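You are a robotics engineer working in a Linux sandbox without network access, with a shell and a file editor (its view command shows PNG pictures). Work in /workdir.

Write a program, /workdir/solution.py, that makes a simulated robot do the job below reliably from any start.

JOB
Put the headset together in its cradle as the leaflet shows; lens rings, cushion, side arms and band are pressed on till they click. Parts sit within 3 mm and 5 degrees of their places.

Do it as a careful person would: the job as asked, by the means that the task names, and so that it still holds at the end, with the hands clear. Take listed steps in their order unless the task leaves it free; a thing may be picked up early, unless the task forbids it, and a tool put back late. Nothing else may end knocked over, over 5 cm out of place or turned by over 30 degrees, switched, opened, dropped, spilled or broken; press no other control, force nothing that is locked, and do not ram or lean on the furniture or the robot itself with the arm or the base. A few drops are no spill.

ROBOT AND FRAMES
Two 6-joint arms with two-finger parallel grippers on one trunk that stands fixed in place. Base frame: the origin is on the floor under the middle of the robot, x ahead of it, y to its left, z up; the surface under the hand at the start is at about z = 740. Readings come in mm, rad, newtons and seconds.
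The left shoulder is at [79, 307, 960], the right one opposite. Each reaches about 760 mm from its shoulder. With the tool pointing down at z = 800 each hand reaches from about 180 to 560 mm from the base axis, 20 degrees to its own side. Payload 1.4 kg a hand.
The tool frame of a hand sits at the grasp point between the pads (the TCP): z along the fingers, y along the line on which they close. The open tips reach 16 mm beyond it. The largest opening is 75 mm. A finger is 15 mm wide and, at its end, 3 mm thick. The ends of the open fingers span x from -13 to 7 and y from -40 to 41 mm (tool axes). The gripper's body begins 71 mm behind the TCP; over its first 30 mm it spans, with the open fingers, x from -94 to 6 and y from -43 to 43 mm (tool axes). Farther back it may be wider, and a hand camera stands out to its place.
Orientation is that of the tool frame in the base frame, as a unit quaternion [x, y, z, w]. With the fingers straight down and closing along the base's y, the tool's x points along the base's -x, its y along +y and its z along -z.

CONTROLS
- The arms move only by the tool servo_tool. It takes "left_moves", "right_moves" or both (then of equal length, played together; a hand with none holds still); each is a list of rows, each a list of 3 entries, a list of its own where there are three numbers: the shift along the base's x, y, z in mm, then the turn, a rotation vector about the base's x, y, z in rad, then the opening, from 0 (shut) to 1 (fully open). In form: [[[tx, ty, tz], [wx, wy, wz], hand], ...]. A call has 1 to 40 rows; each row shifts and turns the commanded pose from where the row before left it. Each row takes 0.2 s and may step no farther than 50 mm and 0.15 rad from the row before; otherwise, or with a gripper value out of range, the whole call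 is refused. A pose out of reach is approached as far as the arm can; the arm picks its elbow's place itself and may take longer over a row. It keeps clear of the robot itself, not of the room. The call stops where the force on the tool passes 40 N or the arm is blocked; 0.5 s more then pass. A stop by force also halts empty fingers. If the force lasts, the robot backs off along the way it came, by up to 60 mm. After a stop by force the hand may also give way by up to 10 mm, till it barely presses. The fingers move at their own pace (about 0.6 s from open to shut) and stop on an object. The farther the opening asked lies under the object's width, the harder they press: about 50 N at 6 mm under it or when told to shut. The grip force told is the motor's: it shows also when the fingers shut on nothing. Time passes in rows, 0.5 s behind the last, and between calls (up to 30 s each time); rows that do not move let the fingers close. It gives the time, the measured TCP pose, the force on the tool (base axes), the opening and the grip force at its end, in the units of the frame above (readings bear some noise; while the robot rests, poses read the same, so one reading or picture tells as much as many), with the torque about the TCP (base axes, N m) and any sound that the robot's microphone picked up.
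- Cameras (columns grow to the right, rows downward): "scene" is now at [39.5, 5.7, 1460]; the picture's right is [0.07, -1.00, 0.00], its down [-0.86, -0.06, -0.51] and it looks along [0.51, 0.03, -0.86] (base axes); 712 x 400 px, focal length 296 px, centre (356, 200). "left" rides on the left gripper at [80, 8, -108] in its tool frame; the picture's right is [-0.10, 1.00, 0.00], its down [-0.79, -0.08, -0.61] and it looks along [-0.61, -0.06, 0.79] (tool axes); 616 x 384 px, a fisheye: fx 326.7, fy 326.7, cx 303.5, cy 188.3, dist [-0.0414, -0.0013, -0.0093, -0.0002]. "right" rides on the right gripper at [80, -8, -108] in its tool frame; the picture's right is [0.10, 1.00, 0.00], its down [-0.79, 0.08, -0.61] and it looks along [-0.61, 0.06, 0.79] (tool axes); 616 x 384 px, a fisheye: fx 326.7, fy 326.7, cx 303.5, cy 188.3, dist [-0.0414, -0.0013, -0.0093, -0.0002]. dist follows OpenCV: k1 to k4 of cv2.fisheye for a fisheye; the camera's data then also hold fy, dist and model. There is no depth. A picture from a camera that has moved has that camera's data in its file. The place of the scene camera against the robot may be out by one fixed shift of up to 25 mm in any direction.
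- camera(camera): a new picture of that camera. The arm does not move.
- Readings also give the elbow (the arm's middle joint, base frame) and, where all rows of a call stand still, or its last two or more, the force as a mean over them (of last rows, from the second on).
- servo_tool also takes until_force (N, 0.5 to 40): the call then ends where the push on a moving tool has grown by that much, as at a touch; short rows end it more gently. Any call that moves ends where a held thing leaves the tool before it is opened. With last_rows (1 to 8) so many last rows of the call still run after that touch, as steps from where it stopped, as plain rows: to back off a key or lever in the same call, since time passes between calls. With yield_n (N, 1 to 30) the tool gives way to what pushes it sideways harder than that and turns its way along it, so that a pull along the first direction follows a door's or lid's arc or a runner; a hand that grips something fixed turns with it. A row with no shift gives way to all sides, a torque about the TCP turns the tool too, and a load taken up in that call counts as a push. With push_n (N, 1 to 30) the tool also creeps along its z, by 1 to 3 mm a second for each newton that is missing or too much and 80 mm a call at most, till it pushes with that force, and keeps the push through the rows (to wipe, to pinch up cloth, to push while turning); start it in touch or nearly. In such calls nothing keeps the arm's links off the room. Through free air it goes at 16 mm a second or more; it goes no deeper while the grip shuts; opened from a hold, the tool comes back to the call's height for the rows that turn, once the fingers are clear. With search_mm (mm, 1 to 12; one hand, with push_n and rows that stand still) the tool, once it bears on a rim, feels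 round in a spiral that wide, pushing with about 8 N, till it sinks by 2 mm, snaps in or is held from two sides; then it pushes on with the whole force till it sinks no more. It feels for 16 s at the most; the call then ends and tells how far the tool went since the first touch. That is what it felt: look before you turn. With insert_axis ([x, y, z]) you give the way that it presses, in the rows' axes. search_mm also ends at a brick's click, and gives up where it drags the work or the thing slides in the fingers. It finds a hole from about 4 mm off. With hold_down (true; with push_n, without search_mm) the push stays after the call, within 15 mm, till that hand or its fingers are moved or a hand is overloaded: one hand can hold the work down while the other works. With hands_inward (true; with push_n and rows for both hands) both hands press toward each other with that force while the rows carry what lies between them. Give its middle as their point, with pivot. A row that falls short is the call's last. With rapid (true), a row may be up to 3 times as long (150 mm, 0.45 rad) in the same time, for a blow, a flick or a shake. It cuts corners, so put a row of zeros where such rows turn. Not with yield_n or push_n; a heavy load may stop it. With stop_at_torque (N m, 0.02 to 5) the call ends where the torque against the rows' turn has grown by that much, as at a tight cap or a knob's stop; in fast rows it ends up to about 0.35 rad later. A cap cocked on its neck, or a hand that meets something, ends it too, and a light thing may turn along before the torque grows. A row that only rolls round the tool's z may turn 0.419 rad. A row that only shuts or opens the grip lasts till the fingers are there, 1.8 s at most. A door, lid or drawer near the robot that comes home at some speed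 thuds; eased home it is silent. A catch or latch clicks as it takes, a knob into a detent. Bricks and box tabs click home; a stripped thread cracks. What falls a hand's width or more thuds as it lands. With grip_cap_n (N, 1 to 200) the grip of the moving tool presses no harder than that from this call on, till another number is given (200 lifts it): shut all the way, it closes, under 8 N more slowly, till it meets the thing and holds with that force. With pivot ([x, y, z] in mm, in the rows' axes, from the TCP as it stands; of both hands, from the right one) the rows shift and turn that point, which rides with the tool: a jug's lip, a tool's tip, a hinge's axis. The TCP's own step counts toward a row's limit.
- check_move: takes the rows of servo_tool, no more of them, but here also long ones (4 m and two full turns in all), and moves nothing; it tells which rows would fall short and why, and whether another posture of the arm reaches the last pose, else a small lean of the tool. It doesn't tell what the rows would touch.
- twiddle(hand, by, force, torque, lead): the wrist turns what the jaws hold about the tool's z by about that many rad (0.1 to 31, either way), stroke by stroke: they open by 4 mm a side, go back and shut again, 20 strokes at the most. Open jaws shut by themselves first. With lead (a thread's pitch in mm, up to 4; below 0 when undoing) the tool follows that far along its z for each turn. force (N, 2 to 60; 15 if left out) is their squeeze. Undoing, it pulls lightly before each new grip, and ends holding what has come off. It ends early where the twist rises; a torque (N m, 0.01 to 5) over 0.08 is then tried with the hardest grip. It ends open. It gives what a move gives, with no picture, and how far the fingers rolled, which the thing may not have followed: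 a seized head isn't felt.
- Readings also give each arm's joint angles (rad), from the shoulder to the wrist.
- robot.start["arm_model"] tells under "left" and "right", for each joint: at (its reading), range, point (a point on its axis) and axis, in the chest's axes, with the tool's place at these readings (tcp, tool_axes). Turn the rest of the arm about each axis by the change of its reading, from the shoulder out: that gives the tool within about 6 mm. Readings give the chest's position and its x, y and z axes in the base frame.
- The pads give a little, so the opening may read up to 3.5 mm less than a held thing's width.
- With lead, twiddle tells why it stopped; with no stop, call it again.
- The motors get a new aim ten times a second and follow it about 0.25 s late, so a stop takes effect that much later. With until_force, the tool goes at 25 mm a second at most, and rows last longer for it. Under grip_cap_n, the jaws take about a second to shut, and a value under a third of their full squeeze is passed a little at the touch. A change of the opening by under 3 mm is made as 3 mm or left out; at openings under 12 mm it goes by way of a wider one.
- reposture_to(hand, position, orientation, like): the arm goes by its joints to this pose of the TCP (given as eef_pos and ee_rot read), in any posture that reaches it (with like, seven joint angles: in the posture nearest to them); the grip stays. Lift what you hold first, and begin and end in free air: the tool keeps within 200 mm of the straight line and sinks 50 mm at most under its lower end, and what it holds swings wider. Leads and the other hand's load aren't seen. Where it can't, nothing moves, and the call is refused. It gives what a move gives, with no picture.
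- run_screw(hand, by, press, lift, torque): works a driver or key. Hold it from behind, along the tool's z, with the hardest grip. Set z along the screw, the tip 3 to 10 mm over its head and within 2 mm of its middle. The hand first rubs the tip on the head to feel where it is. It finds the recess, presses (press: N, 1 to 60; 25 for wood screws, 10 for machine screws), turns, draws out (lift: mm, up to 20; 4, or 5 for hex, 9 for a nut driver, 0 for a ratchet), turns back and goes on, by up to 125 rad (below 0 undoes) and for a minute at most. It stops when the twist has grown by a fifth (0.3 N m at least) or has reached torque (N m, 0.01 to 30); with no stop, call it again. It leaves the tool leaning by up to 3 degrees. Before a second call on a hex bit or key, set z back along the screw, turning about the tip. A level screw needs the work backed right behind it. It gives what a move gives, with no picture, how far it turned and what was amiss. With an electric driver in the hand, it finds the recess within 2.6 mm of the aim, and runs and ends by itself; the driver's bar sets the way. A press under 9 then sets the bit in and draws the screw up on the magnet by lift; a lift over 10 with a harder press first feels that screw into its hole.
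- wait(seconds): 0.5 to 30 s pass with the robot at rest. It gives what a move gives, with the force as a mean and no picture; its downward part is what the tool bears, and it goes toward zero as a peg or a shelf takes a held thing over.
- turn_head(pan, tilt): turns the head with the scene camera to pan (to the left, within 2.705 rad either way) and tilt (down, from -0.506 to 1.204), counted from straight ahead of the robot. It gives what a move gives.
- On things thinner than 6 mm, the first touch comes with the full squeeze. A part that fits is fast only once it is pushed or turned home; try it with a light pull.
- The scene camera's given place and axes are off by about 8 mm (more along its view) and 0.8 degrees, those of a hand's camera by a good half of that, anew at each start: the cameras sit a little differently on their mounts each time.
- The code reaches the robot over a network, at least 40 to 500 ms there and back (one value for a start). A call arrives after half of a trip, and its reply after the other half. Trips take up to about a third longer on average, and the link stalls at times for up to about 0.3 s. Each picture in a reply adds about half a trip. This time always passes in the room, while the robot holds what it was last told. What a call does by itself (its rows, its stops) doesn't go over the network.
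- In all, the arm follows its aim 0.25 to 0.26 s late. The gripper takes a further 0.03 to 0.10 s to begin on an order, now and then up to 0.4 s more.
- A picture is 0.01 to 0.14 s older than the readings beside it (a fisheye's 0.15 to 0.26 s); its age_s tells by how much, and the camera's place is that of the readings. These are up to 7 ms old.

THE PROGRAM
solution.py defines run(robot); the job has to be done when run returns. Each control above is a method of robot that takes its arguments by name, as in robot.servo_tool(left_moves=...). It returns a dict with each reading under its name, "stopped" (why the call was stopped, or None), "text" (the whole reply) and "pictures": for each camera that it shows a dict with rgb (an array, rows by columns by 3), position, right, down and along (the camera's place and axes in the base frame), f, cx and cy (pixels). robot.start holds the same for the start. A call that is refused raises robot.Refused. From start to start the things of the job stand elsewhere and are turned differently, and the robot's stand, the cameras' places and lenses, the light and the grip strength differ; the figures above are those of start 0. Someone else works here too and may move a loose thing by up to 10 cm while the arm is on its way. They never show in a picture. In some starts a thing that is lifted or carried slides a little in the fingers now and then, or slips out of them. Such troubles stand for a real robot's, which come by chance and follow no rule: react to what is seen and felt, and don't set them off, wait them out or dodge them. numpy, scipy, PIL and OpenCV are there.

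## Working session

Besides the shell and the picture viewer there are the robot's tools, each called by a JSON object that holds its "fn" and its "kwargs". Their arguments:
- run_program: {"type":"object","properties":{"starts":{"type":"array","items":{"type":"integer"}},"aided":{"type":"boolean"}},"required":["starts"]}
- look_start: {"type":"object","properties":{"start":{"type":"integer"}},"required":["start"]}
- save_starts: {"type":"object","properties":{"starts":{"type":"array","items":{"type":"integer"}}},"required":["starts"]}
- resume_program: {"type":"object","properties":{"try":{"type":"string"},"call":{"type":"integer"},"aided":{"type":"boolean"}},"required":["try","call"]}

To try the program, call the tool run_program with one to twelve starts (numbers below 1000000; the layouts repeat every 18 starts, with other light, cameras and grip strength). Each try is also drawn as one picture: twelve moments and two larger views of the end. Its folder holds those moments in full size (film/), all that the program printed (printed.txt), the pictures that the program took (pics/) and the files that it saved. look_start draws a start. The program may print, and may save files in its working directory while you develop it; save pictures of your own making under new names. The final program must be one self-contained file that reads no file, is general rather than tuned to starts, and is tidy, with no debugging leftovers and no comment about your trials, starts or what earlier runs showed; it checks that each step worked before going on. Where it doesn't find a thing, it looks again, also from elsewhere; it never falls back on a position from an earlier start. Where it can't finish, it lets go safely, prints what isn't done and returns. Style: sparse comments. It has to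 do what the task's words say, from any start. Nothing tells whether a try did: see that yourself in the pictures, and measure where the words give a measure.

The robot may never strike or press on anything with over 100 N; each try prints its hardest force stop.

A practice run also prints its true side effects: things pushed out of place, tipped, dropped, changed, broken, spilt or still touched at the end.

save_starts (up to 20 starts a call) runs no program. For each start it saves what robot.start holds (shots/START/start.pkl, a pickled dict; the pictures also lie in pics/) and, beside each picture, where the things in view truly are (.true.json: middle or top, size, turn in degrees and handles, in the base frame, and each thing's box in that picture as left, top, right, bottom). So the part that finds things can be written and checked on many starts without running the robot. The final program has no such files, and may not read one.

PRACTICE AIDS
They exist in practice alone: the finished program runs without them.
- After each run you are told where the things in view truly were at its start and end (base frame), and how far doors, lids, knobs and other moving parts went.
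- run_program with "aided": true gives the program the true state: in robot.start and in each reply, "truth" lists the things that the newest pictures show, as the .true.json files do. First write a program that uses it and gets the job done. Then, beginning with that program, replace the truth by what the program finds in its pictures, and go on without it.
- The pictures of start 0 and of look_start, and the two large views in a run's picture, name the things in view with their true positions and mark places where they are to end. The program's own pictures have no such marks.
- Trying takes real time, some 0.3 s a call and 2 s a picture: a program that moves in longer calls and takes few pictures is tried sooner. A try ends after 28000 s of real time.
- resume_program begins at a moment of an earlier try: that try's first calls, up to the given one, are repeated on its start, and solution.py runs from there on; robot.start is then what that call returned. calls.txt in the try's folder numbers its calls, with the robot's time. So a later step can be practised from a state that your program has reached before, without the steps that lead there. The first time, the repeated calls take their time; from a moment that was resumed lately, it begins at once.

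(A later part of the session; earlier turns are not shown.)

```bash
cd /workdir && cat src/d_arm.py src/e_plan.py
```

```text
from c_vision import *
#CUT

# ---------------------------------------------------------------- arms

OPEN = 75.0
PARK = np.array([1.3, -0.2, 1.75, 1.45, 0, 0])
MOUNT = {'left': pose([80, 7.9, -107.6], Rotation.from_rotvec([-0.496, -0.548, 1.603])),
         'right': pose([80, -7.9, -107.6], Rotation.from_rotvec([-0.534, -0.485, 1.417]))}

# The true tool is off its reading by joint offsets and a shift, by a part that varies with posture, and by play.
OFFSET_DOUBT = np.diag(np.r_[np.array([2.5, 1, 1.2, 2, 2.2, 2]) * DEG, 15, 15, 3] ** 2)
BEND_DOUBT, PLAY_DOUBT = spread(2.5, 0.5), spread(0.9, 0.2)

# The joints' stiffness (N mm per rad), and how far friction leaves them behind their command (rad).
STIFFNESS = np.array([80, 80, 80, 10, 10, 10]) * 1e3
DRAG = np.array([3, 11, 8, 7, 6, 6]) / 1e3


def nearness(a, b):
    return np.exp(-0.5 * (((a[:, None] - b) / [0.9, 0.5, 0.6, 0.8, 0.8, 1.2]) ** 2).sum(-1))


def finger_points(width):
    z = np.array([15.5, 12, 8.5, 5, 1.5, -2, -6, -10, -15, -25, -37, -49, -60])
    back, inner, outer = (np.interp(z, FINGER[:, 0], FINGER[:, k]) for k in (1, 2, 3))
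    front = np.full(len(z), 6.6)
    rows = [(front, inner), (front, outer), (back, inner), (back, inner + 2.8), ((front + back) / 2, (inner + outer) / 2 + 1.4)]
    one = np.vstack([np.c_[x, y + width / 2, z] for x, y in rows])
    return np.vstack([one, one * [1, -1, 1]])


# Spheres (x, y, z, radius) round the gripper's body, its camera and the wrist.
HAND = np.array([(x, y, -82, 17) for x in (-80, -56, -32, -8) for y in (-32, -11, 11, 32)] +
                [(-44, 0, -125, 45), (-44, 0, -165, 42), (15, 0, -120, 20), (50, 0, -120, 20), (88, 0, -119, 27)])


def ramp(a, b):
    rows = int(max(norm(gap(links(a)[-1], links(b)[-1])[:3]) / 25, np.abs(b - a).sum() / 0.12)) + 2
    return np.linspace(a, b, rows + 1)[1:]


class Arm:
    def __init__(self, robot, name):
        self.robot, self.name, self.sign = robot, name, 1 if name == 'left' else -1
        axis = robot.start['arm_model'][name]['point'][0]
        self.shoulder = shift(np.add(robot.start['chest position'], [axis[0], axis[1], 0]))
        self.park = PARK * [self.sign, 1, 1, 1, 1, 1]
        self.tool = Body(None, np.eye(4))
        self.eye = Body(None, MOUNT[name], self.tool)
        self.offsets, self.sightings, self.held = np.zeros(9), [], None
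        self.opening, self.width, self.sounds = OPEN, -9., []
        self.held_width, self.held_doubt = 0., None
        self.read(robot.start)
        self.command, self.sag = self.q, np.zeros(6)
        self.lens = Picture(robot.start['pictures'][name], self.eye)
        rays = self.lens.rays(np.stack(np.meshgrid(*map(np.arange, self.lens.size)), -1))
        depth = cast(self.eye.pose[:3, 3], rays.reshape(-1, 3), [self.tool])[0].reshape(rays.shape[:2])
        clear = np.isinf(depth) & (rays @ self.eye.pose[:3, 2] > 0.62)
        self.window = cv2.erode(clear.astype(np.uint8), np.ones((31, 31)), borderValue=0)

    def read(self, reply):
        self.reply = reply
        angles = np.delete(reply[self.name + '_joint angles'], 2) - [0, 0, 0, 0, np.pi / 2, 0]
        self.q = angles * [-self.sign, 1, 1, 1, self.sign, self.sign]
        self.tool.pose = nudge(self.forward(self.q), self.bend(self.q))
        if abs(reply[self.name + '_width'] - self.width) > 0.2:
            self.width = reply[self.name + '_width']
            self.tool.mesh = Mesh(hand_solids(self.width, self.sign), 1.5)

    def forward(self, q):
        return shift(self.offsets[6:]) @ self.shoulder @ links(q + self.offsets[:6])[-1]

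    def solve(self, T):
        return joints(inv(shift(self.offsets[6:]) @ self.shoulder) @ T) - self.offsets[:6]

    def aim(self, T):
        return self.solve(nudge(T, -self.bend(self.solve(T))))

    def sensitivity(self, Q):
        J = jacobian(Q + self.offsets[:6])
        return np.concatenate([J, np.broadcast_to(np.eye(6, 3), (len(Q), 6, 3))], -1).reshape(-1, 9)

    def bend(self, q):
        if not self.sightings:
            return np.zeros(6)
        near = nearness(q[None], np.array([s[0] for s in self.sightings]))[0]
        return BEND_DOUBT @ (near @ self.weights) + near[-1] ** 4 * PLAY_DOUBT @ self.weights[-1]

    def kernel(self, Q):
        J = self.sensitivity(Q)
        return J @ OFFSET_DOUBT @ J.T + np.kron(nearness(Q, Q), BEND_DOUBT) + np.kron(np.eye(len(Q)), PLAY_DOUBT)

    def doubt(self):
        """Covariance of the tool's true pose where the arm now stands."""
        K = self.kernel(np.array([self.q] + [s[0] for s in self.sightings]))
        return K[:6, :6] - K[:6, 6:] @ self.gain @ K[6:, :6] if self.sightings else K

    def learn(self, weight, pull):
        """Takes in a sighting of the tool's true pose, as in Gaussian process regression."""
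        self.sightings = self.sightings[-59:] + [(self.q, self.tool.pose, weight, pull)]
        Q, seen, weights, pulls = (np.array(x) for x in zip(*self.sightings))
        W = block_diag(*weights)
        for _ in range(2):
            J = self.sensitivity(Q)
            spreader = inv(W @ self.kernel(Q) + np.eye(len(W)))
            alpha = spreader @ (W @ (gap(self.forward(Q), seen).ravel() + J @ self.offsets) + pulls.ravel())
            self.offsets = OFFSET_DOUBT @ J.T @ alpha
        self.gain, self.weights = spreader @ W, alpha.reshape(-1, 6)
        self.read(self.reply)

    def grip_doubt(self, scale, mm=2.5, degrees=3):
        """Covariance, in the tool's axes, of where a slip between the pads may leave the held part."""
        lever = np.eye(6)
        lever[:3, 3:] = np.cross(self.held.local[:3, 3], np.eye(3))
        return scale ** 2 * lever @ spread([mm, 1, mm], [2.3, degrees, 2]) @ lever.T

    def spheres(self, q, width):
        """Spheres round the fingers, then round the rest of the hand and the arm, for many postures."""
        frames = [shift(self.offsets[6:]) @ self.shoulder @ F for F in links(q + self.offsets[:6])]
        fingers = finger_points(width)
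        shoulder, elbow, wrist = (frames[k][..., None, :3, 3] for k in (1, 2, 3))
        t = np.linspace(0, 1, 6)[:, None]
        centres = [apply(frames[-1], np.vstack([fingers, HAND[:, :3]])), elbow + t * (wrist - elbow),
                   shoulder + t[2:5] * (elbow - shoulder)]
        return np.concatenate(centres, -2), np.r_[np.zeros(len(fingers)), HAND[:, 3], np.full(9, 45)]

    def send(self, commands, **options):
        """Commands these joint angles, one set to a row; tells whether the arm could follow them."""
        way = np.vstack([self.command, commands])
        steps = gap(links(way[:-1])[-1], links(way[1:])[-1])
        splits = np.maximum(norm(steps[:, :3]) / 47, norm(steps[:, 3:]) / 0.14).astype(int) + 1
        commands = np.vstack([np.linspace(a, b, n + 1)[1:] for a, b, n in zip(way, way[1:], splits)])
        for i in range(0, len(commands), 40):
            T = links(np.vstack([self.command, commands[i:i + 40]]))[-1]
            rows = [[e[:3].tolist(), e[3:].tolist(), self.opening / OPEN] for e in gap(T[:-1], T[1:])]
            self.read(self.robot.servo_tool(**{self.name + '_moves': rows}, **options))
            self.sounds += re.findall('snap|pop', str(self.reply.get('heard')))
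            if 'heard' in self.reply['text']: note('  heard', self.reply['heard'])
            short = self.reply['stopped'] or 'out of reach' in self.reply['text']
            if short: note('  !!', self.name, [l[:150] for l in self.reply['text'].split('\n') if 'out of reach' in l], self.reply['stopped'], self.width)
            self.command = self.q if short else commands[i:i + 40][-1]
            if self.held and self.width < 0.45 * self.held_width:
                raise Dropped(f'the {self.held.kind.name} slipped out of the fingers')
            if short:
                return False
        return True

    def push(self, command, rocking=0., then=None):
        """Eases to a command, rocks the wrist about it, which frees a part that binds, and eases on to another."""
        t = np.arange(1, 13 * (rocking > 0))[:, None] * np.pi / 6
        rows = [ramp(self.command, command),
                command + rocking * (np.sin(2 * t) * [0, 0, 0, 1, 0, 0] + np.sin(t) * [0, 0, 0, 0, 0.8, 0])]
        return self.send(np.vstack(rows if then is None else rows + [ramp(command, then), then, then]))

    def play(self, path):
        """Runs the arm through these postures in free air, leading each joint by its friction."""
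        path, start = np.array(path), self.q
        way, lead = np.diff(np.vstack([start, path]), axis=0), []
        for k in range(len(path)):
            moving = np.abs(way[max(k - 2, 0):k + 1].sum(0)) > 0.002
            lead.append(np.where(moving, DRAG * np.sign(way[max(k - 2, 0):k + 1].sum(0)), lead[-1] if lead else 0))
        fade = np.maximum(1 - np.arange(1, len(path) + 1) / min(len(path), 4), 0)[:, None]
        done = self.send(path + self.sag + lead + fade * (self.command - start - self.sag))
        if done:
            self.sag = self.sag + 0.4 * (lead[-1] != 0) * np.clip(path[-1] - self.q, -0.05, 0.05)
        return done

    def rezero(self):
        """In free air the command is within friction of the posture, wherever an earlier stop has left it."""
        self.command = self.q + np.clip(self.command - self.sag - self.q, -1.5 * DRAG, 1.5 * DRAG)
        self.sag = np.zeros(6)

    def line(self, T, step=8.):
        e = gap(self.tool.pose, T)
        n = int(max(norm(e[:3]) / step, norm(e[3:]) / 0.06)) + 1
        return self.play([self.aim(nudge(self.tool.pose, e * t)) for t in np.arange(1, n + 1) / n])

    def settle(self, T, points, tolerance, slack=1.5, tries=5):
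        """Works against the joints' friction till these points of the tool are where pose T puts them."""
        for k in range(tries + 1):
            miss = apply(T, points) - apply(self.tool.pose, points)
            low = miss[:, 2].mean()
            note('     settle', miss.mean(0), self.sag * 1000)
            if norm(miss[:, :2]).max() < tolerance and np.abs(miss[:, 2]).max() < slack:
                return True
            if k == tries or not self.line(shift(0, 0, -low * (abs(low) < slack / 2)) @ T):
                return False

    def leaning(self, T, force, point):
        """The command at which the tool, held up at pose T, presses with this force on a point."""
        q = self.aim(T)
        wrench = np.r_[force, np.cross(point - T[:3, 3], force)]
        return q + self.sag + wrench @ jacobian(q + self.offsets[:6]) / STIFFNESS

    def lift(self, height):
        """Raises the held part. One that binds in its guides is rocked out under a light, straight pull, or left."""
        start, sag = self.tool.pose, self.sag
        self.line(shift(0, 0, height) @ start, 5)
        for pull in (2, 2, 2.5, 3, 3.5, 4):
            risen = self.tool.pose[2, 3] - start[2, 3]
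            if risen > height - 11:
                return True
            note('   binds', risen, self.reply[self.name + '_contact_force'])
            self.sag = sag
            self.push(self.leaning(shift(0, 0, max(risen, 0) + 8) @ start, pull * UP, self.held.pose[:3, 3]), 0.025)
        self.push(self.aim(start) + sag)
        return False

    def grip(self, opening, rows=1, **options):
        self.opening = float(np.clip(opening, 0, OPEN))
        return self.send(np.tile(self.command, (rows, 1)), **options)


def room(q):
    """How far postures are from the nearest joint limit, in rad."""
    return np.minimum(q - LOW - [0, 0, 0.3, 0, 0, 0], HIGH - q).min(-1)


def strain(q):
    """A cost for postures near the limits, a stretched arm above all."""
    return 0.15 / (np.maximum(room(q), 0) + 0.1) + 0.5 / np.maximum(q[..., 2] - KINK, 0.1) ** 2


def box_distance(points, T, size):
    d = np.abs(apply(inv(T), points)) - (size[0] - size[3], size[1] - size[3], size[2])
    side = norm(np.maximum(d[..., :2], 0)) + np.minimum(np.maximum(d[..., 0], d[..., 1]), 0) - size[3]
    return np.hypot(np.maximum(side, 0), np.maximum(d[..., 2], 0)) + np.minimum(np.maximum(side, d[..., 2]), 0)


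BENCH = box(150, 430, 0, 905)


class Obstacles:
    """The table, the robot's bench, things, and the other arm in some postures. The fingers may touch one thing."""

    def __init__(self, things, other=None, postures=None, touch=None):
        self.boxes = [(b.pose @ T, size, b is touch) for b in things for T, size in b.kind.boxes] + [(*BENCH, False)]
        self.balls = np.zeros((0, 4))
        if other:
            centres, radii = other.spheres(np.atleast_2d(other.q if postures is None else postures), other.width)
            keep = (radii > 0) | (np.arange(len(radii)) % 3 == 0)
            self.balls = np.vstack([np.c_[c[keep], np.maximum(radii[keep], 5)] for c in centres])

    def distance(self, points, radii=0., fingers=0, pad=0., floor=True):
        """The least distance of each set of spheres, of which the first few are fingers; exact up to 60 mm."""
        radii = np.broadcast_to(radii, points.shape[1])
        least = np.minimum((points[..., 2] - radii).min(1) - TABLE * floor, 60)
        low, high = (points - radii[:, None]).min(1), (points + radii[:, None]).max(1)

        def near(middle, extent):
            return np.flatnonzero(norm(np.maximum(np.maximum(low - middle, middle - high) - extent, 0)) < least)

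        for T, size, touched in self.boxes:
            i, k = near(T[:3, 3], np.abs(T[:3, :3]) @ size[:3]), fingers * touched
            least[i] = np.minimum(least[i], (box_distance(points[i, k:], T, size) - radii[k:]).min(1, initial=60))
        for ball in self.balls:
            i = near(ball[:3], ball[3] + pad)
            least[i] = np.minimum(least[i], (norm(points[i] - ball[:3]) - radii).min(1) - ball[3] - pad)
        return least

    def clearance(self, arm, q, width, load=None):
        centres, radii = arm.spheres(q, width)
        least = self.distance(centres, radii, (radii == 0).sum(), 50)
        own = norm(centres[:, :-9] - arm.shoulder[:3, 3]) - radii[:-9] - 70
        if load is not None:
            least = np.minimum(least, self.distance(apply(arm.forward(q), load), pad=15))
        return np.minimum(least, own.min(1))


def route(arm, goal, obstacles, margin):
    """Postures, one to a row, that lead to the goal clear of the obstacles, slowly where they are near."""
    load = arm.held and apply(arm.held.local, arm.held.mesh.P[::len(arm.held.mesh.P) // 120 + 1])
    width = max(arm.width, arm.opening)
    ends = obstacles.clearance(arm, np.array([arm.q, goal]), width, load)

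    def within(p, q):
        return np.clip(p, np.minimum(q, LOW + 0.1), np.maximum(q, HIGH - 0.1))

    def lifted(q, a):
        return within(q + a * np.array([0, -1, 0.25, 0.75, 0, 0]), q)

    def dense(corners, step):
        Q = np.vstack([np.linspace(a, b, 40) for a, b in zip(corners, corners[1:])])
        e = gap(*(lambda T: (T[:-1], T[1:]))(links(Q)[-1]))
        s = np.r_[0, np.cumsum(np.maximum(norm(e[:, :3]), 280 * norm(e[:, 3:])) + 1e-9)]
        t = np.linspace(0, s[-1], int(s[-1] / step) + 2)
        return np.stack([np.interp(t, s, x) for x in Q.T], -1), t

    def backed(q, mm):
        return within(joints(links(q)[-1] @ shift(0, 0, -mm)), q)

    rng = np.random.default_rng(0)
    lifts = (0, 0.08, 0.16, 0.3, 0.5)
    ways = [[arm.q, backed(arm.q, c), lifted(backed(arm.q, c), a), lifted(backed(goal, d), b), backed(goal, d), goal]
            for a in lifts for b in lifts for c in (0, 70) for d in (0, 70)]
    ways.sort(key=lambda way: np.abs(np.diff(way, axis=0)).sum())
    for k, way in enumerate(2 * ways):
        via = lifted((arm.q + goal) / 2, rng.uniform(0, 0.7)) + rng.normal(size=6) * (0.1 + k / 500)
        ways.append(way[:3] + [np.clip(via, LOW + 0.4, HIGH - 0.1)] + way[3:])
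    for way in ways:
        Q, s = dense(way, 12)
        clear = obstacles.clearance(arm, Q, width, load)
        if (clear >= np.minimum(margin, np.minimum(ends[0] + 0.15 * s, ends[1] + 0.15 * (s[-1] - s)) - 1)).all():
            pace = np.minimum(np.clip(0.7 * clear, 7, 36), 10 + 0.5 * np.minimum(s, s[-1] - s))
            time = np.r_[0, np.cumsum(np.diff(s) / np.minimum(pace[1:], pace[:-1]))]
            rows = np.linspace(0, time[-1], int(time[-1]) + 2)[1:]
            return np.stack([np.interp(rows, time, x) for x in Q.T], -1)
from d_arm import *
#CUT

# ---------------------------------------------------------------- grasps and views

DOWN = turn('y', np.pi)


def low_grasp(x, y, heading, tilt, z=2.5):
    """Fingers on either side of a low wall, leaning along it, their tips just above its foot."""
    z += 3.5 * np.cos(tilt) + max(5.1 * np.sin(tilt), -7.1 * np.sin(tilt))
    return shift(x, y, z) @ turn('z', heading) @ turn('y', -tilt) @ DOWN @ shift(-1.5, 0, -12)


def ring_grasps():
    upright = [(low_grasp(0, 0, 0, t * DEG), 46.8, (t / 30) ** 2 + 5 * (t < -10)) for t in range(-40, 46, 5)]
    return upright + [(RING.flip @ grasp, width, cost) for grasp, width, cost in upright]


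def rim_grasps(width, low, high, aside):
    """Grasps beside the nose, which is nearest to the middle, and, at a cost, on the other walls."""
    wall = grow(RIM, -3.55)
    sites = [(*(wall[i] + wall[i + 1]) / 2, np.arctan2(*(wall[i + 1] - wall[i])[::-1]), 0, 45) for i in (28, 30)]
    sites += [(x, 41.45, 0, aside + abs(x) / 20, 60) for x in (-25, 0, 25)]
    sites += [(38 * s, -41.45, 0, 2 * aside, 45) for s in (-1, 1)]
    sites += [(70.3 * s, 34.3 * t, -s * t * np.pi / 4, 2 * aside + 2, 40) for s in (-1, 1) for t in (-1, 1)]
    return [(low_grasp(x, y, heading + flip, t * DEG, min(low + (t - 24) ** 2 / 50, high)), width, cost + (t / 30) ** 2)
            for x, y, heading, cost, steepest in sites for flip in (0, np.pi) for t in range(10, steepest + 1, 5)]


def grasps_round(site, depth, width, cost):
    return [(site @ turn('y', -t * DEG) @ DOWN @ shift(1, 0, -depth), width, cost + (t / 70) ** 2)
            for t in np.arange(-135, 136, 7.5)]


class Handling:
    """How a part is taken and put on: its grasps, how wide the fingers open, and how deep it engages."""

    def __init__(self, grasps, skews, gape, engage, hover, guides, weight=0.):
        self.grasps, self.widths, self.costs = (np.array(x) for x in zip(*grasps))
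        self.skews, self.weight = np.radians(skews), weight
        self.gape, self.engage, self.hover, self.guides = gape, engage, hover, np.array(guides, float)


PINS = [(-PIN, 0, 0), (PIN, 0, 0)]
HANDLING = {
    RING: Handling(ring_grasps(), [0], 14, 8.5, 30, [(0, 0, 0)]),
    SPACER: Handling(rim_grasps(7.1, 2.5, 2.5, 0.3), [0, -8, 8], 16, 20.7, 38, PINS),
    CUSHION: Handling(rim_grasps(9.3, 5, 12, 4), [0, -8, 8], 14, 8, 26, PINS),
    SIDE_ARM: Handling(grasps_round(shift(0, 0, 82) @ turn('z', np.pi / 2), 5, 8.8, 0) +
                       grasps_round(shift(0, 0, 82), 5, 24.1, 0.5) + grasps_round(shift(0, 0, 82), 12.5, 24.1, 2) +
                       grasps_round(shift(0, 0, 42), 12.5, 24.1, 5), [0, -15, 15, -28, 28], 14, 23.9, 73, [(0, -9, 0), (0, 9, 0)]),
    BAND: Handling(grasps_round(shift(0, 0, 97), 5, 42.6, 0) +
                   [g for flip in (1, -1) for g in grasps_round(shift(0, 0, 89) @ turn('x', flip * np.pi / 2), 3, 39, 5)],
                   [0, -7, 7, -14, 14], 18, 28, 47, [(-94.4, 0, 0), (94.4, 0, 0)], 1.2)}
CUSHION_ENDS = np.array([low_grasp(x, 4, heading, t * DEG, 13)
                         for x in (-77, 77) for heading in (-np.pi / 2, np.pi / 2) for t in range(0, 61, 5)])


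def withdrawn(kind, T, tool):
    """The pose just clear of a part at pose T, for a tool that grasps it."""
    if kind in (SIDE_ARM, BAND):
        return tool @ shift(0, 0, -55)
    side = -np.sign((T[..., :3, 2] * tool[..., :3, 2]).sum(-1, keepdims=True))
    return shift((22 + kind.mesh.V[:, 2].max()) * side * T[..., :3, 2]) @ tool


def ease(arm, tools):
    """A quick cost for many tool poses, from the arm's reach and the table alone."""
    cost = np.full(tools.shape[:-2], np.inf)
    ok = (tools[..., 2, :3] @ HAND[:, :3].T + tools[..., 2, 3:] - HAND[:, 3]).min(-1) > TABLE + 6
    q = arm.solve(tools[ok])
    cost[ok] = np.where(room(q) > 0.15, strain(q), np.inf)
    return cost


def rate_tools(arm, kind, T, tools, widths, obstacles, gape, rise):
    """The cost of each tool pose on a part at pose T, with the way in and the lift; infinite where it can't be done."""
    back = withdrawn(kind, T, tools)
    Q = arm.solve(np.stack([tools, 0.7 * tools + 0.3 * back, back, shift(0, 0, rise) @ tools]))
    cost = np.where(room(Q).min(0) > 0.05, strain(Q).max(0), np.inf)
    for width in np.unique(widths):
        ok = np.isfinite(cost) & (widths == width)
        if ok.any():
            centres, radii = arm.spheres(Q[:, ok].reshape(-1, 6), width + gape)
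            tips = np.r_[finger_points(0)[:, 2] > -8, np.zeros((radii > 0).sum(), bool)]
            tight, wide = (obstacles.distance(centres[:, k], radii[k], (radii[k] == 0).sum()).reshape(4, -1).min(0)
                           for k in (tips, ~tips))
            cost[ok] += np.where((tight > 1) & (wide > 6), 2 / np.maximum(tight, 1) + 12 / np.maximum(wide, 1), np.inf)
    return cost


def rate(arm, kind, T, index, obstacles, gape, rise, skews=(0,)):
    """The cost of each of these grasps on a part at pose T, the tool's pose for it, and by how much that is askew."""
    handling = HANDLING[kind]
    tools = T @ kind.alike[:, None] @ handling.grasps[index]
    tools = np.concatenate([tools @ turn('x', skew) for skew in skews])
    skews = np.repeat(skews, kind.turns)
    cost = rate_tools(arm, kind, T, tools, handling.widths[index], obstacles, gape, rise) + 15 * np.abs(skews[:, None])
    best = cost.argmin(0), np.arange(len(index))
    return cost[best], tools[best], skews[best[0]]


def viewpoints(arm, points, obstacles, blockers, distances, merit):
    """Postures from which the hand camera sees these points, best first; merit rates the direction of the view."""
    az, el, distance, roll, pitch = (x.ravel() for x in np.meshgrid(
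        np.arange(-180, 180, 15) * DEG, np.arange(20, 71, 10) * DEG, distances, np.arange(-90, 91, 22.5) * DEG, [0.3, 0.1]))
    ahead = np.c_[np.cos(el) * np.cos(az), np.cos(el) * np.sin(az), -np.sin(el)]
    eyes = shift(points.mean(0) - distance[:, None] * ahead) @ turn('z', az) @ turn('y', np.pi / 2 + el) @ \
        turn('z', roll + np.pi / 2) @ turn('x', -pitch)
    Q = arm.solve(eyes @ inv(arm.eye.local))
    framed = arm.window[arm.lens.pixel(arm.lens.project(apply(arm.eye.pose @ inv(eyes), points)))].mean(1)
    cost = 0.4 * strain(Q) + distance / 100 + 0.1 * np.abs(Q - arm.q).sum(1) - merit(ahead) - 5 * framed - 2 * pitch
    i = np.flatnonzero((room(Q) > 0.1) & (framed > 0.5))
    i = i[np.argsort(cost[i])[:2500]]
    clear = obstacles.clearance(arm, Q[i], OPEN)
    i, clear = i[clear > 22], clear[clear > 22]
    t = np.linspace(0.12, 0.95, 14)[:, None, None, None]
    sight = points + t * (eyes[i, None, :3, 3] - points)
    free = blockers.distance(np.moveaxis(sight, 0, 2).reshape(-1, len(t), 3)).reshape(len(i), len(points)) > 2
    chosen = []
    for k in i[np.argsort(cost[i] + 15 / clear - 4 * free.mean(1))]:
        if (norm(eyes[chosen, :3, 3] - eyes[k, :3, 3]) > 55).all():
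            chosen.append(k)
    return Q[chosen]
```

```bash
cd /workdir && sed -n 1,420p src/f_job.py
```

```text
from e_plan import *
#CUT

# ---------------------------------------------------------------- the table and what is on it

STANDING = np.eye(4)
LIES = {RING: [STANDING, shift(0, 0, 23.4) @ turn('x', np.pi / 2) @ shift(0, 0, -7.1), RING.flip],
        SIDE_ARM: [shift(0, 0, 4.4) @ turn('y', np.pi / 2) @ shift(0, 0, -60)],
        BAND: [STANDING] + [shift(0, 0, z) @ turn('x', a * DEG) @ shift(0, 0, -54) for z, a in ((19.5, 80.5), (23.5, 90))]}
EVERYWHERE = [(x, y) for x in np.arange(220, 900, 64) for y in np.arange(-704, 750, 64)]
HEAD_VIEWS = [(0, 1), (0.4, 0.9), (-0.4, 0.9)]
PATCHES = [(560, -250), (540, 300), (380, -200), (380, 200), (500, -480), (500, 520)]


def around(body, radius):
    steps = np.arange(-4, 5) * 56.
    return [body.middle[:2] + (x, y) for x in steps for y in steps if np.hypot(x, y) <= radius]


def overlap(a, b):
    points = apply(a.pose, a.mesh.P[::5])
    return np.mean(np.min([box_distance(points, b.pose @ T, size) for T, size in b.kind.boxes], 0) < 1) > 0.25


def nearest_lie(T, kind):
    return max((lie @ A for lie in LIES.get(kind, [STANDING]) for A in kind.alike), key=lambda lie: T[2, :3] @ lie[2, :3])


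def flat(T, kind):
    """The nearest pose in which a thing of this kind rests on the table."""
    lie = nearest_lie(T, kind)
    A = T @ inv(lie)
    return shift(*A[:2, 3], TABLE) @ turn('z', np.arctan2(A[1, 0], A[0, 0])) @ lie


def tumbled(body):
    """Whether a thing leans on another or lies on it."""
    rest = flat(body.pose, body.kind)
    return abs(body.middle[2] - apply(rest, body.mesh.middle)[2]) > 4 or body.pose[2, :3] @ rest[2, :3] < np.cos(5 * DEG)


def resting(body, mm=6, degrees=3):
    """Covariance of the pose of a thing on the table; the band may stand with one end on its rest."""
    if body.kind is BAND and body.pose[2, 2] > 0.99:
        return spread([mm, mm, 3], [0.5, 2, degrees], body.pose)
    if body.kind is BAND or body.kind in HANDLING and tumbled(body):
        return spread([mm, mm, 2], degrees)
    return spread([mm, mm, 0.2], [0.1, 0.1, degrees])


def find(picture, kind, spots, scene, doubt, lie=STANDING):
    """The pose at which a thing of this kind best explains the picture, or None."""
    best, origin = (1. if kind is RING else 1.25, None), picture.eye.pose[:3, 3]

    def possible(body):
        sight = apply(body.pose, body.mesh.P[::len(body.mesh.P) // 20]) - origin
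        hidden = cast(origin, unit(sight), scene)[0] < norm(sight)
        return hidden.mean() < 0.7 and not any(b.kind and overlap(body, b) for b in scene)

    bodies = [(merit, Body(kind, T)) for merit, T in scan(picture, kind, lie, spots) if merit > 0.5]
    for merit, body in [x for x in bodies if possible(x[1])][:3]:
        start = body.pose
        for shaken in (False, True):
            if shaken:
                body.pose = start
                jiggle([Outline(picture, body, scene + [body])], body, doubt, start)
            fit = Fit({body: doubt})
            for reaches in ((7, 5, 3), (2, 2)):
                outline = Outline(picture, body, scene + [body])
                fit.refine([outline], reaches)
            share, count = support([outline])
            note('   find', kind.name, round(merit, 2), round(share, 2), int(count), body.pose[:3, 3])
            if count > 10 and merit + share > best[0]:
                best = merit + share, body.pose
    return best[1]


def find_fallen(views, kind, known, middle, reach):
    """The pose, at any tilt, at which a thing best explains several pictures, and the share of its edges found."""
    pictures, options = [view.picture for view in views], []
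    hands = {p.eye.parent: p.eye.parent.pose for p in pictures}
    for merit, T in seek(views, kind, middle, reach):
        for body in [Body(kind, T), Body(kind, T @ kind.flip)]:
            if kind in (RING, SPACER) and body.pose[2, 2] < 0:
                continue
            doubt = {body: spread(4, 4), **{hand: spread(1.5, 0.3) for hand in hands}}
            fit = align(pictures, [body], known + [body], doubt, [(body, spread(5, 5), pictures, [body])])
            share, count = fit.support([body])
            note('   fallen', kind.name, merit, float(share), int(count), body.middle, body.pose[2, :3])
            options.append((merit + share, body.pose, share * (count > 20)))
            for hand, pose in hands.items():
                hand.pose = pose
    return max(options, key=lambda option: option[0])[1:]


class Bench:
    """What the robot knows of the things on the table, and how it looks at them and moves among them."""

    def __init__(self, robot):
        self.robot = robot
        self.arms = [Arm(robot, 'left'), Arm(robot, 'right')]
        self.things, self.seats, self.cradle, self.visor = [], {}, None, None
        self.unseen = [FULL_CRADLE, LEAFLET, SPACER, CUSHION, BAND, FULL_BLOCK, REST, RING, RING]
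        self.head_error, self.fallen = np.eye(4), None

    def other(self, arm):
        return self.arms[arm is self.arms[0]]

    def nearest(self, body):
        return min(self.arms, key=lambda arm: norm(body.middle - arm.shoulder[:3, 3]))

    def anchors(self):
        return [b for b in self.things if self.cradle in b.chain()]

    def scene(self, *without):
        return [b for b in self.things if not any(x in without for x in b.chain())] + [a.tool for a in self.arms]

    def obstacles(self, arm):
        return Obstacles([b for b in self.things if b is not arm.held], self.other(arm))

    def go(self, arm, goal, margin=28):
        path = route(arm, goal, self.obstacles(arm), margin)
        if path is None:
            return False
        arm.rezero()
        if not arm.play(path):
            raise Trouble(f'the {arm.name} arm was stopped on its way')
        return True

    def travel(self, arm, goal):
        if not (self.go(arm, goal) or self.go(arm, goal, 14)):
            raise Trouble(f'no free way for the {arm.name} arm')

    def park(self, arm):
        if np.abs(arm.q - arm.park).max() > 0.15:
            self.travel(arm, arm.park)

    def picture(self, arm):
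        return Picture(self.robot.camera(camera=arm.name)['pictures'][arm.name], arm.eye)

    def head_pictures(self):
        for pan, tilt in HEAD_VIEWS:
            for arm in self.arms:
                self.park(arm)
            self.robot.turn_head(pan=pan, tilt=tilt)
            data = self.robot.camera(camera='scene')['pictures']['scene']
            given = pose(data['position'], Rotation.from_matrix(np.c_[data['right'], data['down'], data['along']]))
            yield Picture(data, Body(None, self.head_error, Body(None, given)))

    def hand_pictures(self):
        for x, y in PATCHES:
            arm = self.arms[y < 0]
            self.park(self.other(arm))
            if self.view(arm, level(oblong(110, 130), TABLE, (x, y)), (340, 400), lambda ahead: -8 * ahead[:, 2]):
                yield self.picture(arm)

    def pictures_round(self, points, distances):
        for heading in (0, 1.7, -1.7):
            wish = np.array([0.6 * np.cos(heading), 0.6 * np.sin(heading), -0.8])
            for arm in sorted(self.arms, key=lambda arm: norm(points.mean(0) - 300 * wish - arm.shoulder[:3, 3])):
                self.park(self.other(arm))
                if self.view(arm, points, distances, lambda ahead: 12 * ahead @ wish, self.fallen):
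                    picture = self.picture(arm)
                    self.study([picture], [arm])
                    yield picture
                    break

    def discover(self, picture):
        """Adds the things not seen so far that show in this picture."""
        found = []
        for kind in list(self.unseen):
            T = find(picture, kind, EVERYWHERE, self.scene(), spread([4, 4, 8], [0.7, 0.7, 4]))
            if T is not None:
                self.unseen.remove(kind)
                body = Body({FULL_BLOCK: BLOCK, FULL_CRADLE: CRADLE}.get(kind, kind), T)
                found.append(body)
                self.things.append(body)
                if kind is FULL_CRADLE:
                    self.cradle, self.visor = body, Body(VISOR, np.eye(4), body)
                    self.things.append(self.visor)
                if kind is FULL_BLOCK:
                    self.things += [Body(SIDE_ARM, slot, body) for slot in SLOTS]
        for body in found:
            body.pose = flat(body.pose, body.kind)
        return found

    def survey(self):
        for picture in self.head_pictures():
            doubt = {b: resting(b, 15, 5) for b in self.discover(picture)}
            fit = align([picture], self.things, self.scene(), {picture.eye: spread(14, 0.8), **doubt})
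            self.head_error = picture.eye.local
            self.seen([picture], fit.outlines)
            note('survey', [k.name for k in self.unseen], *['%.2f' % fit.support([b])[0] for b in self.things])
            if not self.unseen:
                break
        if not self.cradle:
            raise Trouble('the cradle was not found')
        for arm in self.arms:
            self.calibrate(arm)
        for picture in self.hand_pictures() if self.unseen else ():
            self.discover(picture)
            if not self.unseen:
                break

    def seen(self, pictures, outlines):
        pass

    def doubts(self, arms, targets, loaded=None):
        doubt = {arm.tool: arm.doubt() + (arm is loaded) * spread(3, 0.8) for arm in arms}
        for b in targets:
            if b is self.cradle:
                continue
            if b is self.visor:
                doubt[b] = spread([0.5, 0.5, 0.1], [0.05, 0.05, 0.3])
            elif b in self.seats:
                b.local, doubt[b] = self.seats[b], spread(0.25, 0.2)
            elif b.parent is None:
                doubt[b] = resting(b)
            elif b.parent and b.parent.kind:
                doubt[b] = spread(0.4, [1.3, 2.8, 1.5] if b.kind is SIDE_ARM else [0.8, 0.8, 1.5], b.pose)
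        for arm in arms:
            if arm.held:
                doubt[arm.held] = turned(arm.held_doubt + arm.grip_doubt(0.12), arm.tool.pose)
        return doubt

    def study(self, pictures, arms, sought=None, loaded=None):
        """Fits the hands and the things near them to the hands' pictures, and learns how the arms are off."""
        targets = [b for b in self.things if b.kind is not LEAFLET and
                   min(norm(b.middle - p.eye.pose[:3, 3]) for p in pictures) < 480]
        doubt = {**self.doubts(arms, targets, loaded), **(sought or {})}
        hunts = [(arm.tool, 3 * doubt[arm.tool], [p], self.anchors()) for arm, p in zip(arms, pictures)]
        hunts += [(b, 2 * doubt[b], pictures, [x for x in targets if b in x.chain()]) for b in sought or ()]
        holders = [arm for arm in arms if arm.held]
        for arm in holders:
            hunts += [(arm.held, turned(slid, arm.tool.pose), pictures, [arm.held])
                      for slid in (arm.grip_doubt(1), arm.grip_doubt(1, 6, 10))]
            hunts += [(arm.tool, 3 * doubt[arm.tool], [p], [arm.held]) for p in pictures if p.eye is not arm.eye]
        before = {b: b.local for b in doubt}
        fit = align(pictures, targets, self.scene(), doubt, hunts)
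        self.seen(pictures, fit.outlines)
        note('  study', {b.kind.name[:6]: ' '.join('%.2f/%d' % fit.support([b], [p]) for p in pictures) for b in targets if fit.support([b])[1] > 9 and (b.parent or b is self.cradle)},
             *[gap(before[a.tool], a.tool.pose) / [1, 1, 1, DEG, DEG, DEG] for a in arms])
        for arm in holders:
            arm.held_doubt = turned(fit.doubt(arm.held), inv(arm.tool.pose))
        for arm, lesson in [(arm, fit.lesson(arm.tool)) for arm in arms if arm is not loaded]:
            arm.learn(*lesson)
        return fit

    def examine(self, part, arm, picture):
        """Studies a picture with an eye on a loose part, and on the block that it may stand in."""
        bodies = [b for b in part.chain()[::-1] if b not in (self.cradle, self.visor)]
        return self.study([picture], [arm], self.doubts([], bodies))

    def view(self, arm, points, distances=(220, 270), merit=lambda ahead: 0., without=None):
        arm.opening = OPEN
        blockers = Obstacles([b for b in self.things if b is not without], self.other(arm))
        return any(self.go(arm, q) for q in viewpoints(arm, points, self.obstacles(arm), blockers, distances, merit)[:4])

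    def calibrate(self, arm):
        """Finds how the camera sits on the hand, from the fingers, and how the arm is off, from the visor."""
        arm.opening = 40.
        self.travel(arm, arm.solve(shift(340, 330 * arm.sign, 960) @ turn('y', -0.15) @ DOWN))
        picture, doubt = self.picture(arm), spread([3, 3, 5], 0.2, arm.eye.pose)

        def fingers():
            outline = Outline(picture, arm.tool, [arm.tool])
            return [outline.only(outline.open & (outline.points[:, 2] > -55) & (outline.points[:, 0] > -55))]

        fit = Fit({arm.eye: doubt})
        jiggle(fingers(), arm.eye, doubt, arm.eye.pose)
        for reaches in ((6, 4), (3, 2, 2)):
            fit.refine(fingers(), reaches)
        self.seen([picture], fingers())
        note('mount', arm.name, gap(MOUNT[arm.name], arm.eye.local) / [1, 1, 1, DEG, DEG, DEG], *support(fingers()))
        corners = apply(self.visor.pose, level(oblong(100, 50), 40))
        base = unit((self.visor.middle - arm.shoulder[:3, 3]) * [1, 1, 0])
        for swing, steep, distance in ((0, 0.9, 300), (0.6, 0.6, 240), (-0.6, 0.6, 240)):
            wish = apply(turn('z', swing), base * np.cos(steep)) - UP * np.sin(steep)
            if not self.view(arm, corners, [distance], lambda ahead: 15 * ahead @ wish):
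                continue
            picture = self.picture(arm)
            if not arm.sightings:
                T = find(picture, FULL_CRADLE, around(self.visor, 85), [arm.tool], spread([8, 8, 12], [3, 3, 4]))
                if T is None:
                    continue
                arm.tool.pose = self.visor.pose @ inv(T) @ arm.tool.pose
            self.study([picture], [arm])
        note('offsets', arm.offsets[:6] / DEG, arm.offsets[6:])
        self.park(arm)

    def refind(self, picture, part, spots):
        """Looks for a part, or the block that it stands in, and moves it to where it shows."""
        if part.parent is self.visor:
            part.ride(None)
        body = part.parent or part
        kind = body.kind
        if body is not part:
            riders = [moved(s, b.local) for b in self.things if b.parent is body for s in b.kind.solids]
            kind = Kind(kind.name, kind.solids + riders, [], kind.tone, 1)
        T = find(picture, kind, spots, self.scene(body), spread([3, 3, 4], [1.5, 1.5, 4]), nearest_lie(body.pose, kind))
        if T is not None:
            note('  refound', kind.name, T[:3, 3] - body.pose[:3, 3])
            if kind is RING and T[:3, 2] @ body.pose[:3, 2] < 0:
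                T = T @ kind.flip
            body.pose = flat(T, kind)
        return T is not None

    def inspect(self, part, arm, distances=(220, 270), radius=130):
        self.park(self.other(arm))
        if not self.view(arm, apply(part.pose, part.mesh.P[::len(part.mesh.P) // 12]), distances, without=part):
            return False
        picture = self.picture(arm)
        if part.parent is not self.visor and not self.refind(picture, part, around(part, radius)):
            return False
        return self.examine(part, arm, picture).support([part])[0] > 0.55

    def locate(self, part, arm):
        """Finds a part exactly: as it lay, or else at any tilt, near where it was and then all over the table."""
        if part is not self.fallen and (self.inspect(part, arm) or self.inspect(part, arm, (300, 350), 230)):
            return
        part.ride(None)
        self.fallen, last, known = part, part.pose, [b for b in self.things if b is not part]
        middle = part.middle[:2]
        for pictures, reach in ((self.pictures_round(level(oblong(90, 90), TABLE + 30, middle), (330, 400)), 260),
                                (chain(self.head_pictures(), self.hand_pictures()), 1500)):
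            views = [Residue(picture.keep(), known) for picture in pictures]
            self.dump(views, part, known, middle, reach)
            if views:
                part.pose = seek(views, part.kind, middle, reach)[0][1]
                pictures = self.pictures_round(apply(part.pose, part.mesh.P[::len(part.mesh.P) // 12]), (220, 270))
                views = [Residue(picture.keep(), known) for picture in pictures]
            if views:
                self.dump(views, part, known, part.middle[:2], 90)
                part.pose, share = find_fallen(views, part.kind, known, part.middle[:2], 90)
                self.seen([v.picture for v in views], [Outline(v.picture, part, known + [part]) for v in views])
                note('  FOUND', float(share), part.middle, part.pose[2, :3], tumbled(part))
                if share > 0.55:
                    part.pose = part.pose if tumbled(part) else flat(part.pose, part.kind)
                    return
            part.pose = last
        raise Trouble(f'the {part.kind.name} was not found')

    def dump(self, *args):
        pass


# ---------------------------------------------------------------- putting a part on

class Fitting:
    """Puts the held part on its seat while the other hand's camera watches."""

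    def __init__(self, bench, plan):
        self.bench, self.arm, self.helper, self.part = bench, plan.arm, bench.other(plan.arm), plan.part
        self.handling, self.base, self.final = HANDLING[self.part.kind], plan.base, plan.final
        self.seat = min(plan.place @ self.part.kind.alike,
                        key=lambda T: norm(gap(self.base.pose @ T @ inv(self.part.local), plan.aim)[3:]))
        self.engage = 18 if self.base.kind is BLOCK else self.handling.engage
        self.clicks = plan.final and self.part.kind is not SPACER
        self.watchers, self.lookouts = [self.arm], []

    def goal(self, height=0.):
        return shift(0, 0, height) @ self.base.pose @ self.seat

    def above(self, height):
        return self.goal(height) @ inv(self.part.local)

    def miss(self):
        """How far the part's guides are beside their places, and how high the highest is."""
        off = apply(self.part.pose, self.handling.guides) - apply(self.goal(), self.handling.guides)
        return norm(off[:, :2]).max(), off[:, 2].max()

    def show(self):
        return gap(self.goal(), self.part.pose) / [1, 1, 1, DEG, DEG, DEG]

    def look(self, loaded=False):
        """How well new pictures fix the part's pose: 0 not at all, 1 fairly, 2 surely."""
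        pictures = [self.bench.picture(arm) for arm in self.watchers]
        before = self.part.local
        fit = self.bench.study(pictures, self.watchers, loaded=self.arm if loaded else None)
        shares = [fit.support([self.part], [p]) for p in pictures]
        blur = fit.blur(self.part, self.handling.guides, self.base)
        note('   seen', self.show(), ' '.join('%.2f/%d' % s for s in shares), 'blur', blur, gap(before, self.part.local) / [1, 1, 1, DEG, DEG, DEG])
        pooled, sharp = fit.support([self.part])[0], blur < (3 if self.part.kind is BAND else 1.6)
        if pooled > 0.6 and sharp and all(share > 0.4 or count < 25 for share, count in shares):
            return 2
        return int(pooled > 0.5 and blur < 4)

    def plan_lookouts(self):
        """Postures for the watching hand, those first whose pictures would tell most."""
        bench, arm, helper, part, handling = self.bench, self.arm, self.helper, self.part, self.handling
        postures = [arm.aim(T) for T in (self.above(handling.hover), self.above(0), withdrawn(part.kind, self.goal(), self.above(0)))]
        marks = np.vstack([apply(self.goal(h), handling.guides) for h in (self.engage - 25, self.engage, handling.hover + 15)] +
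                          [self.base.middle + 25 * UP])
        Q = viewpoints(helper, marks, Obstacles(bench.things, arm, postures),
                       Obstacles([b for b in bench.things if b is not part], arm, postures[:2]),
                       (200, 250, 300, 360), lambda ahead: 0.)[:36]
        anchors, scene, poses = [b for b in bench.things if self.base.chain()[-1] in b.chain()], bench.scene(), (arm.tool.pose, helper.tool.pose)
        doubt = {**bench.doubts(bench.arms, anchors), helper.tool: spread(3, 0.6), part: turned(arm.grip_doubt(1), arm.tool.pose)}
        helper.tool.mesh = Mesh(hand_solids(OPEN, helper.sign), 5)
        cost = 0.05 * np.arange(len(Q))
        for height in (handling.hover, self.engage + 4):
            arm.tool.pose, fit = self.above(height), Fit(doubt)
            own = fit.foresee([Outline(arm.lens, b, scene) for b in anchors + [part]])
            for k, q in enumerate(Q):
                helper.tool.pose = helper.forward(q)
                fit.evidence = own + fit.foresee([Outline(helper.lens, b, scene) for b in anchors + [part]])
                cost[k] += 8 * np.log(fit.blur(part, handling.guides, self.base)) + 0.3 * strain(q)
        arm.tool.pose, helper.tool.pose = poses
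        helper.width = -9.
        note('  lookouts', len(Q), np.argsort(cost)[:4], np.sort(cost)[:4]); self.costs = np.sort(cost)
        return list(Q[np.argsort(cost)])

    def watch(self):
        """Takes the watching hand to its next posture."""
        self.helper.opening = OPEN
        while self.lookouts:
            if self.bench.go(self.helper, self.lookouts.pop(0)):
                self.watchers = [self.arm, self.helper]
                note('  watching', apply(inv(self.goal()), self.helper.eye.pose[:3, 3]))
                break
```

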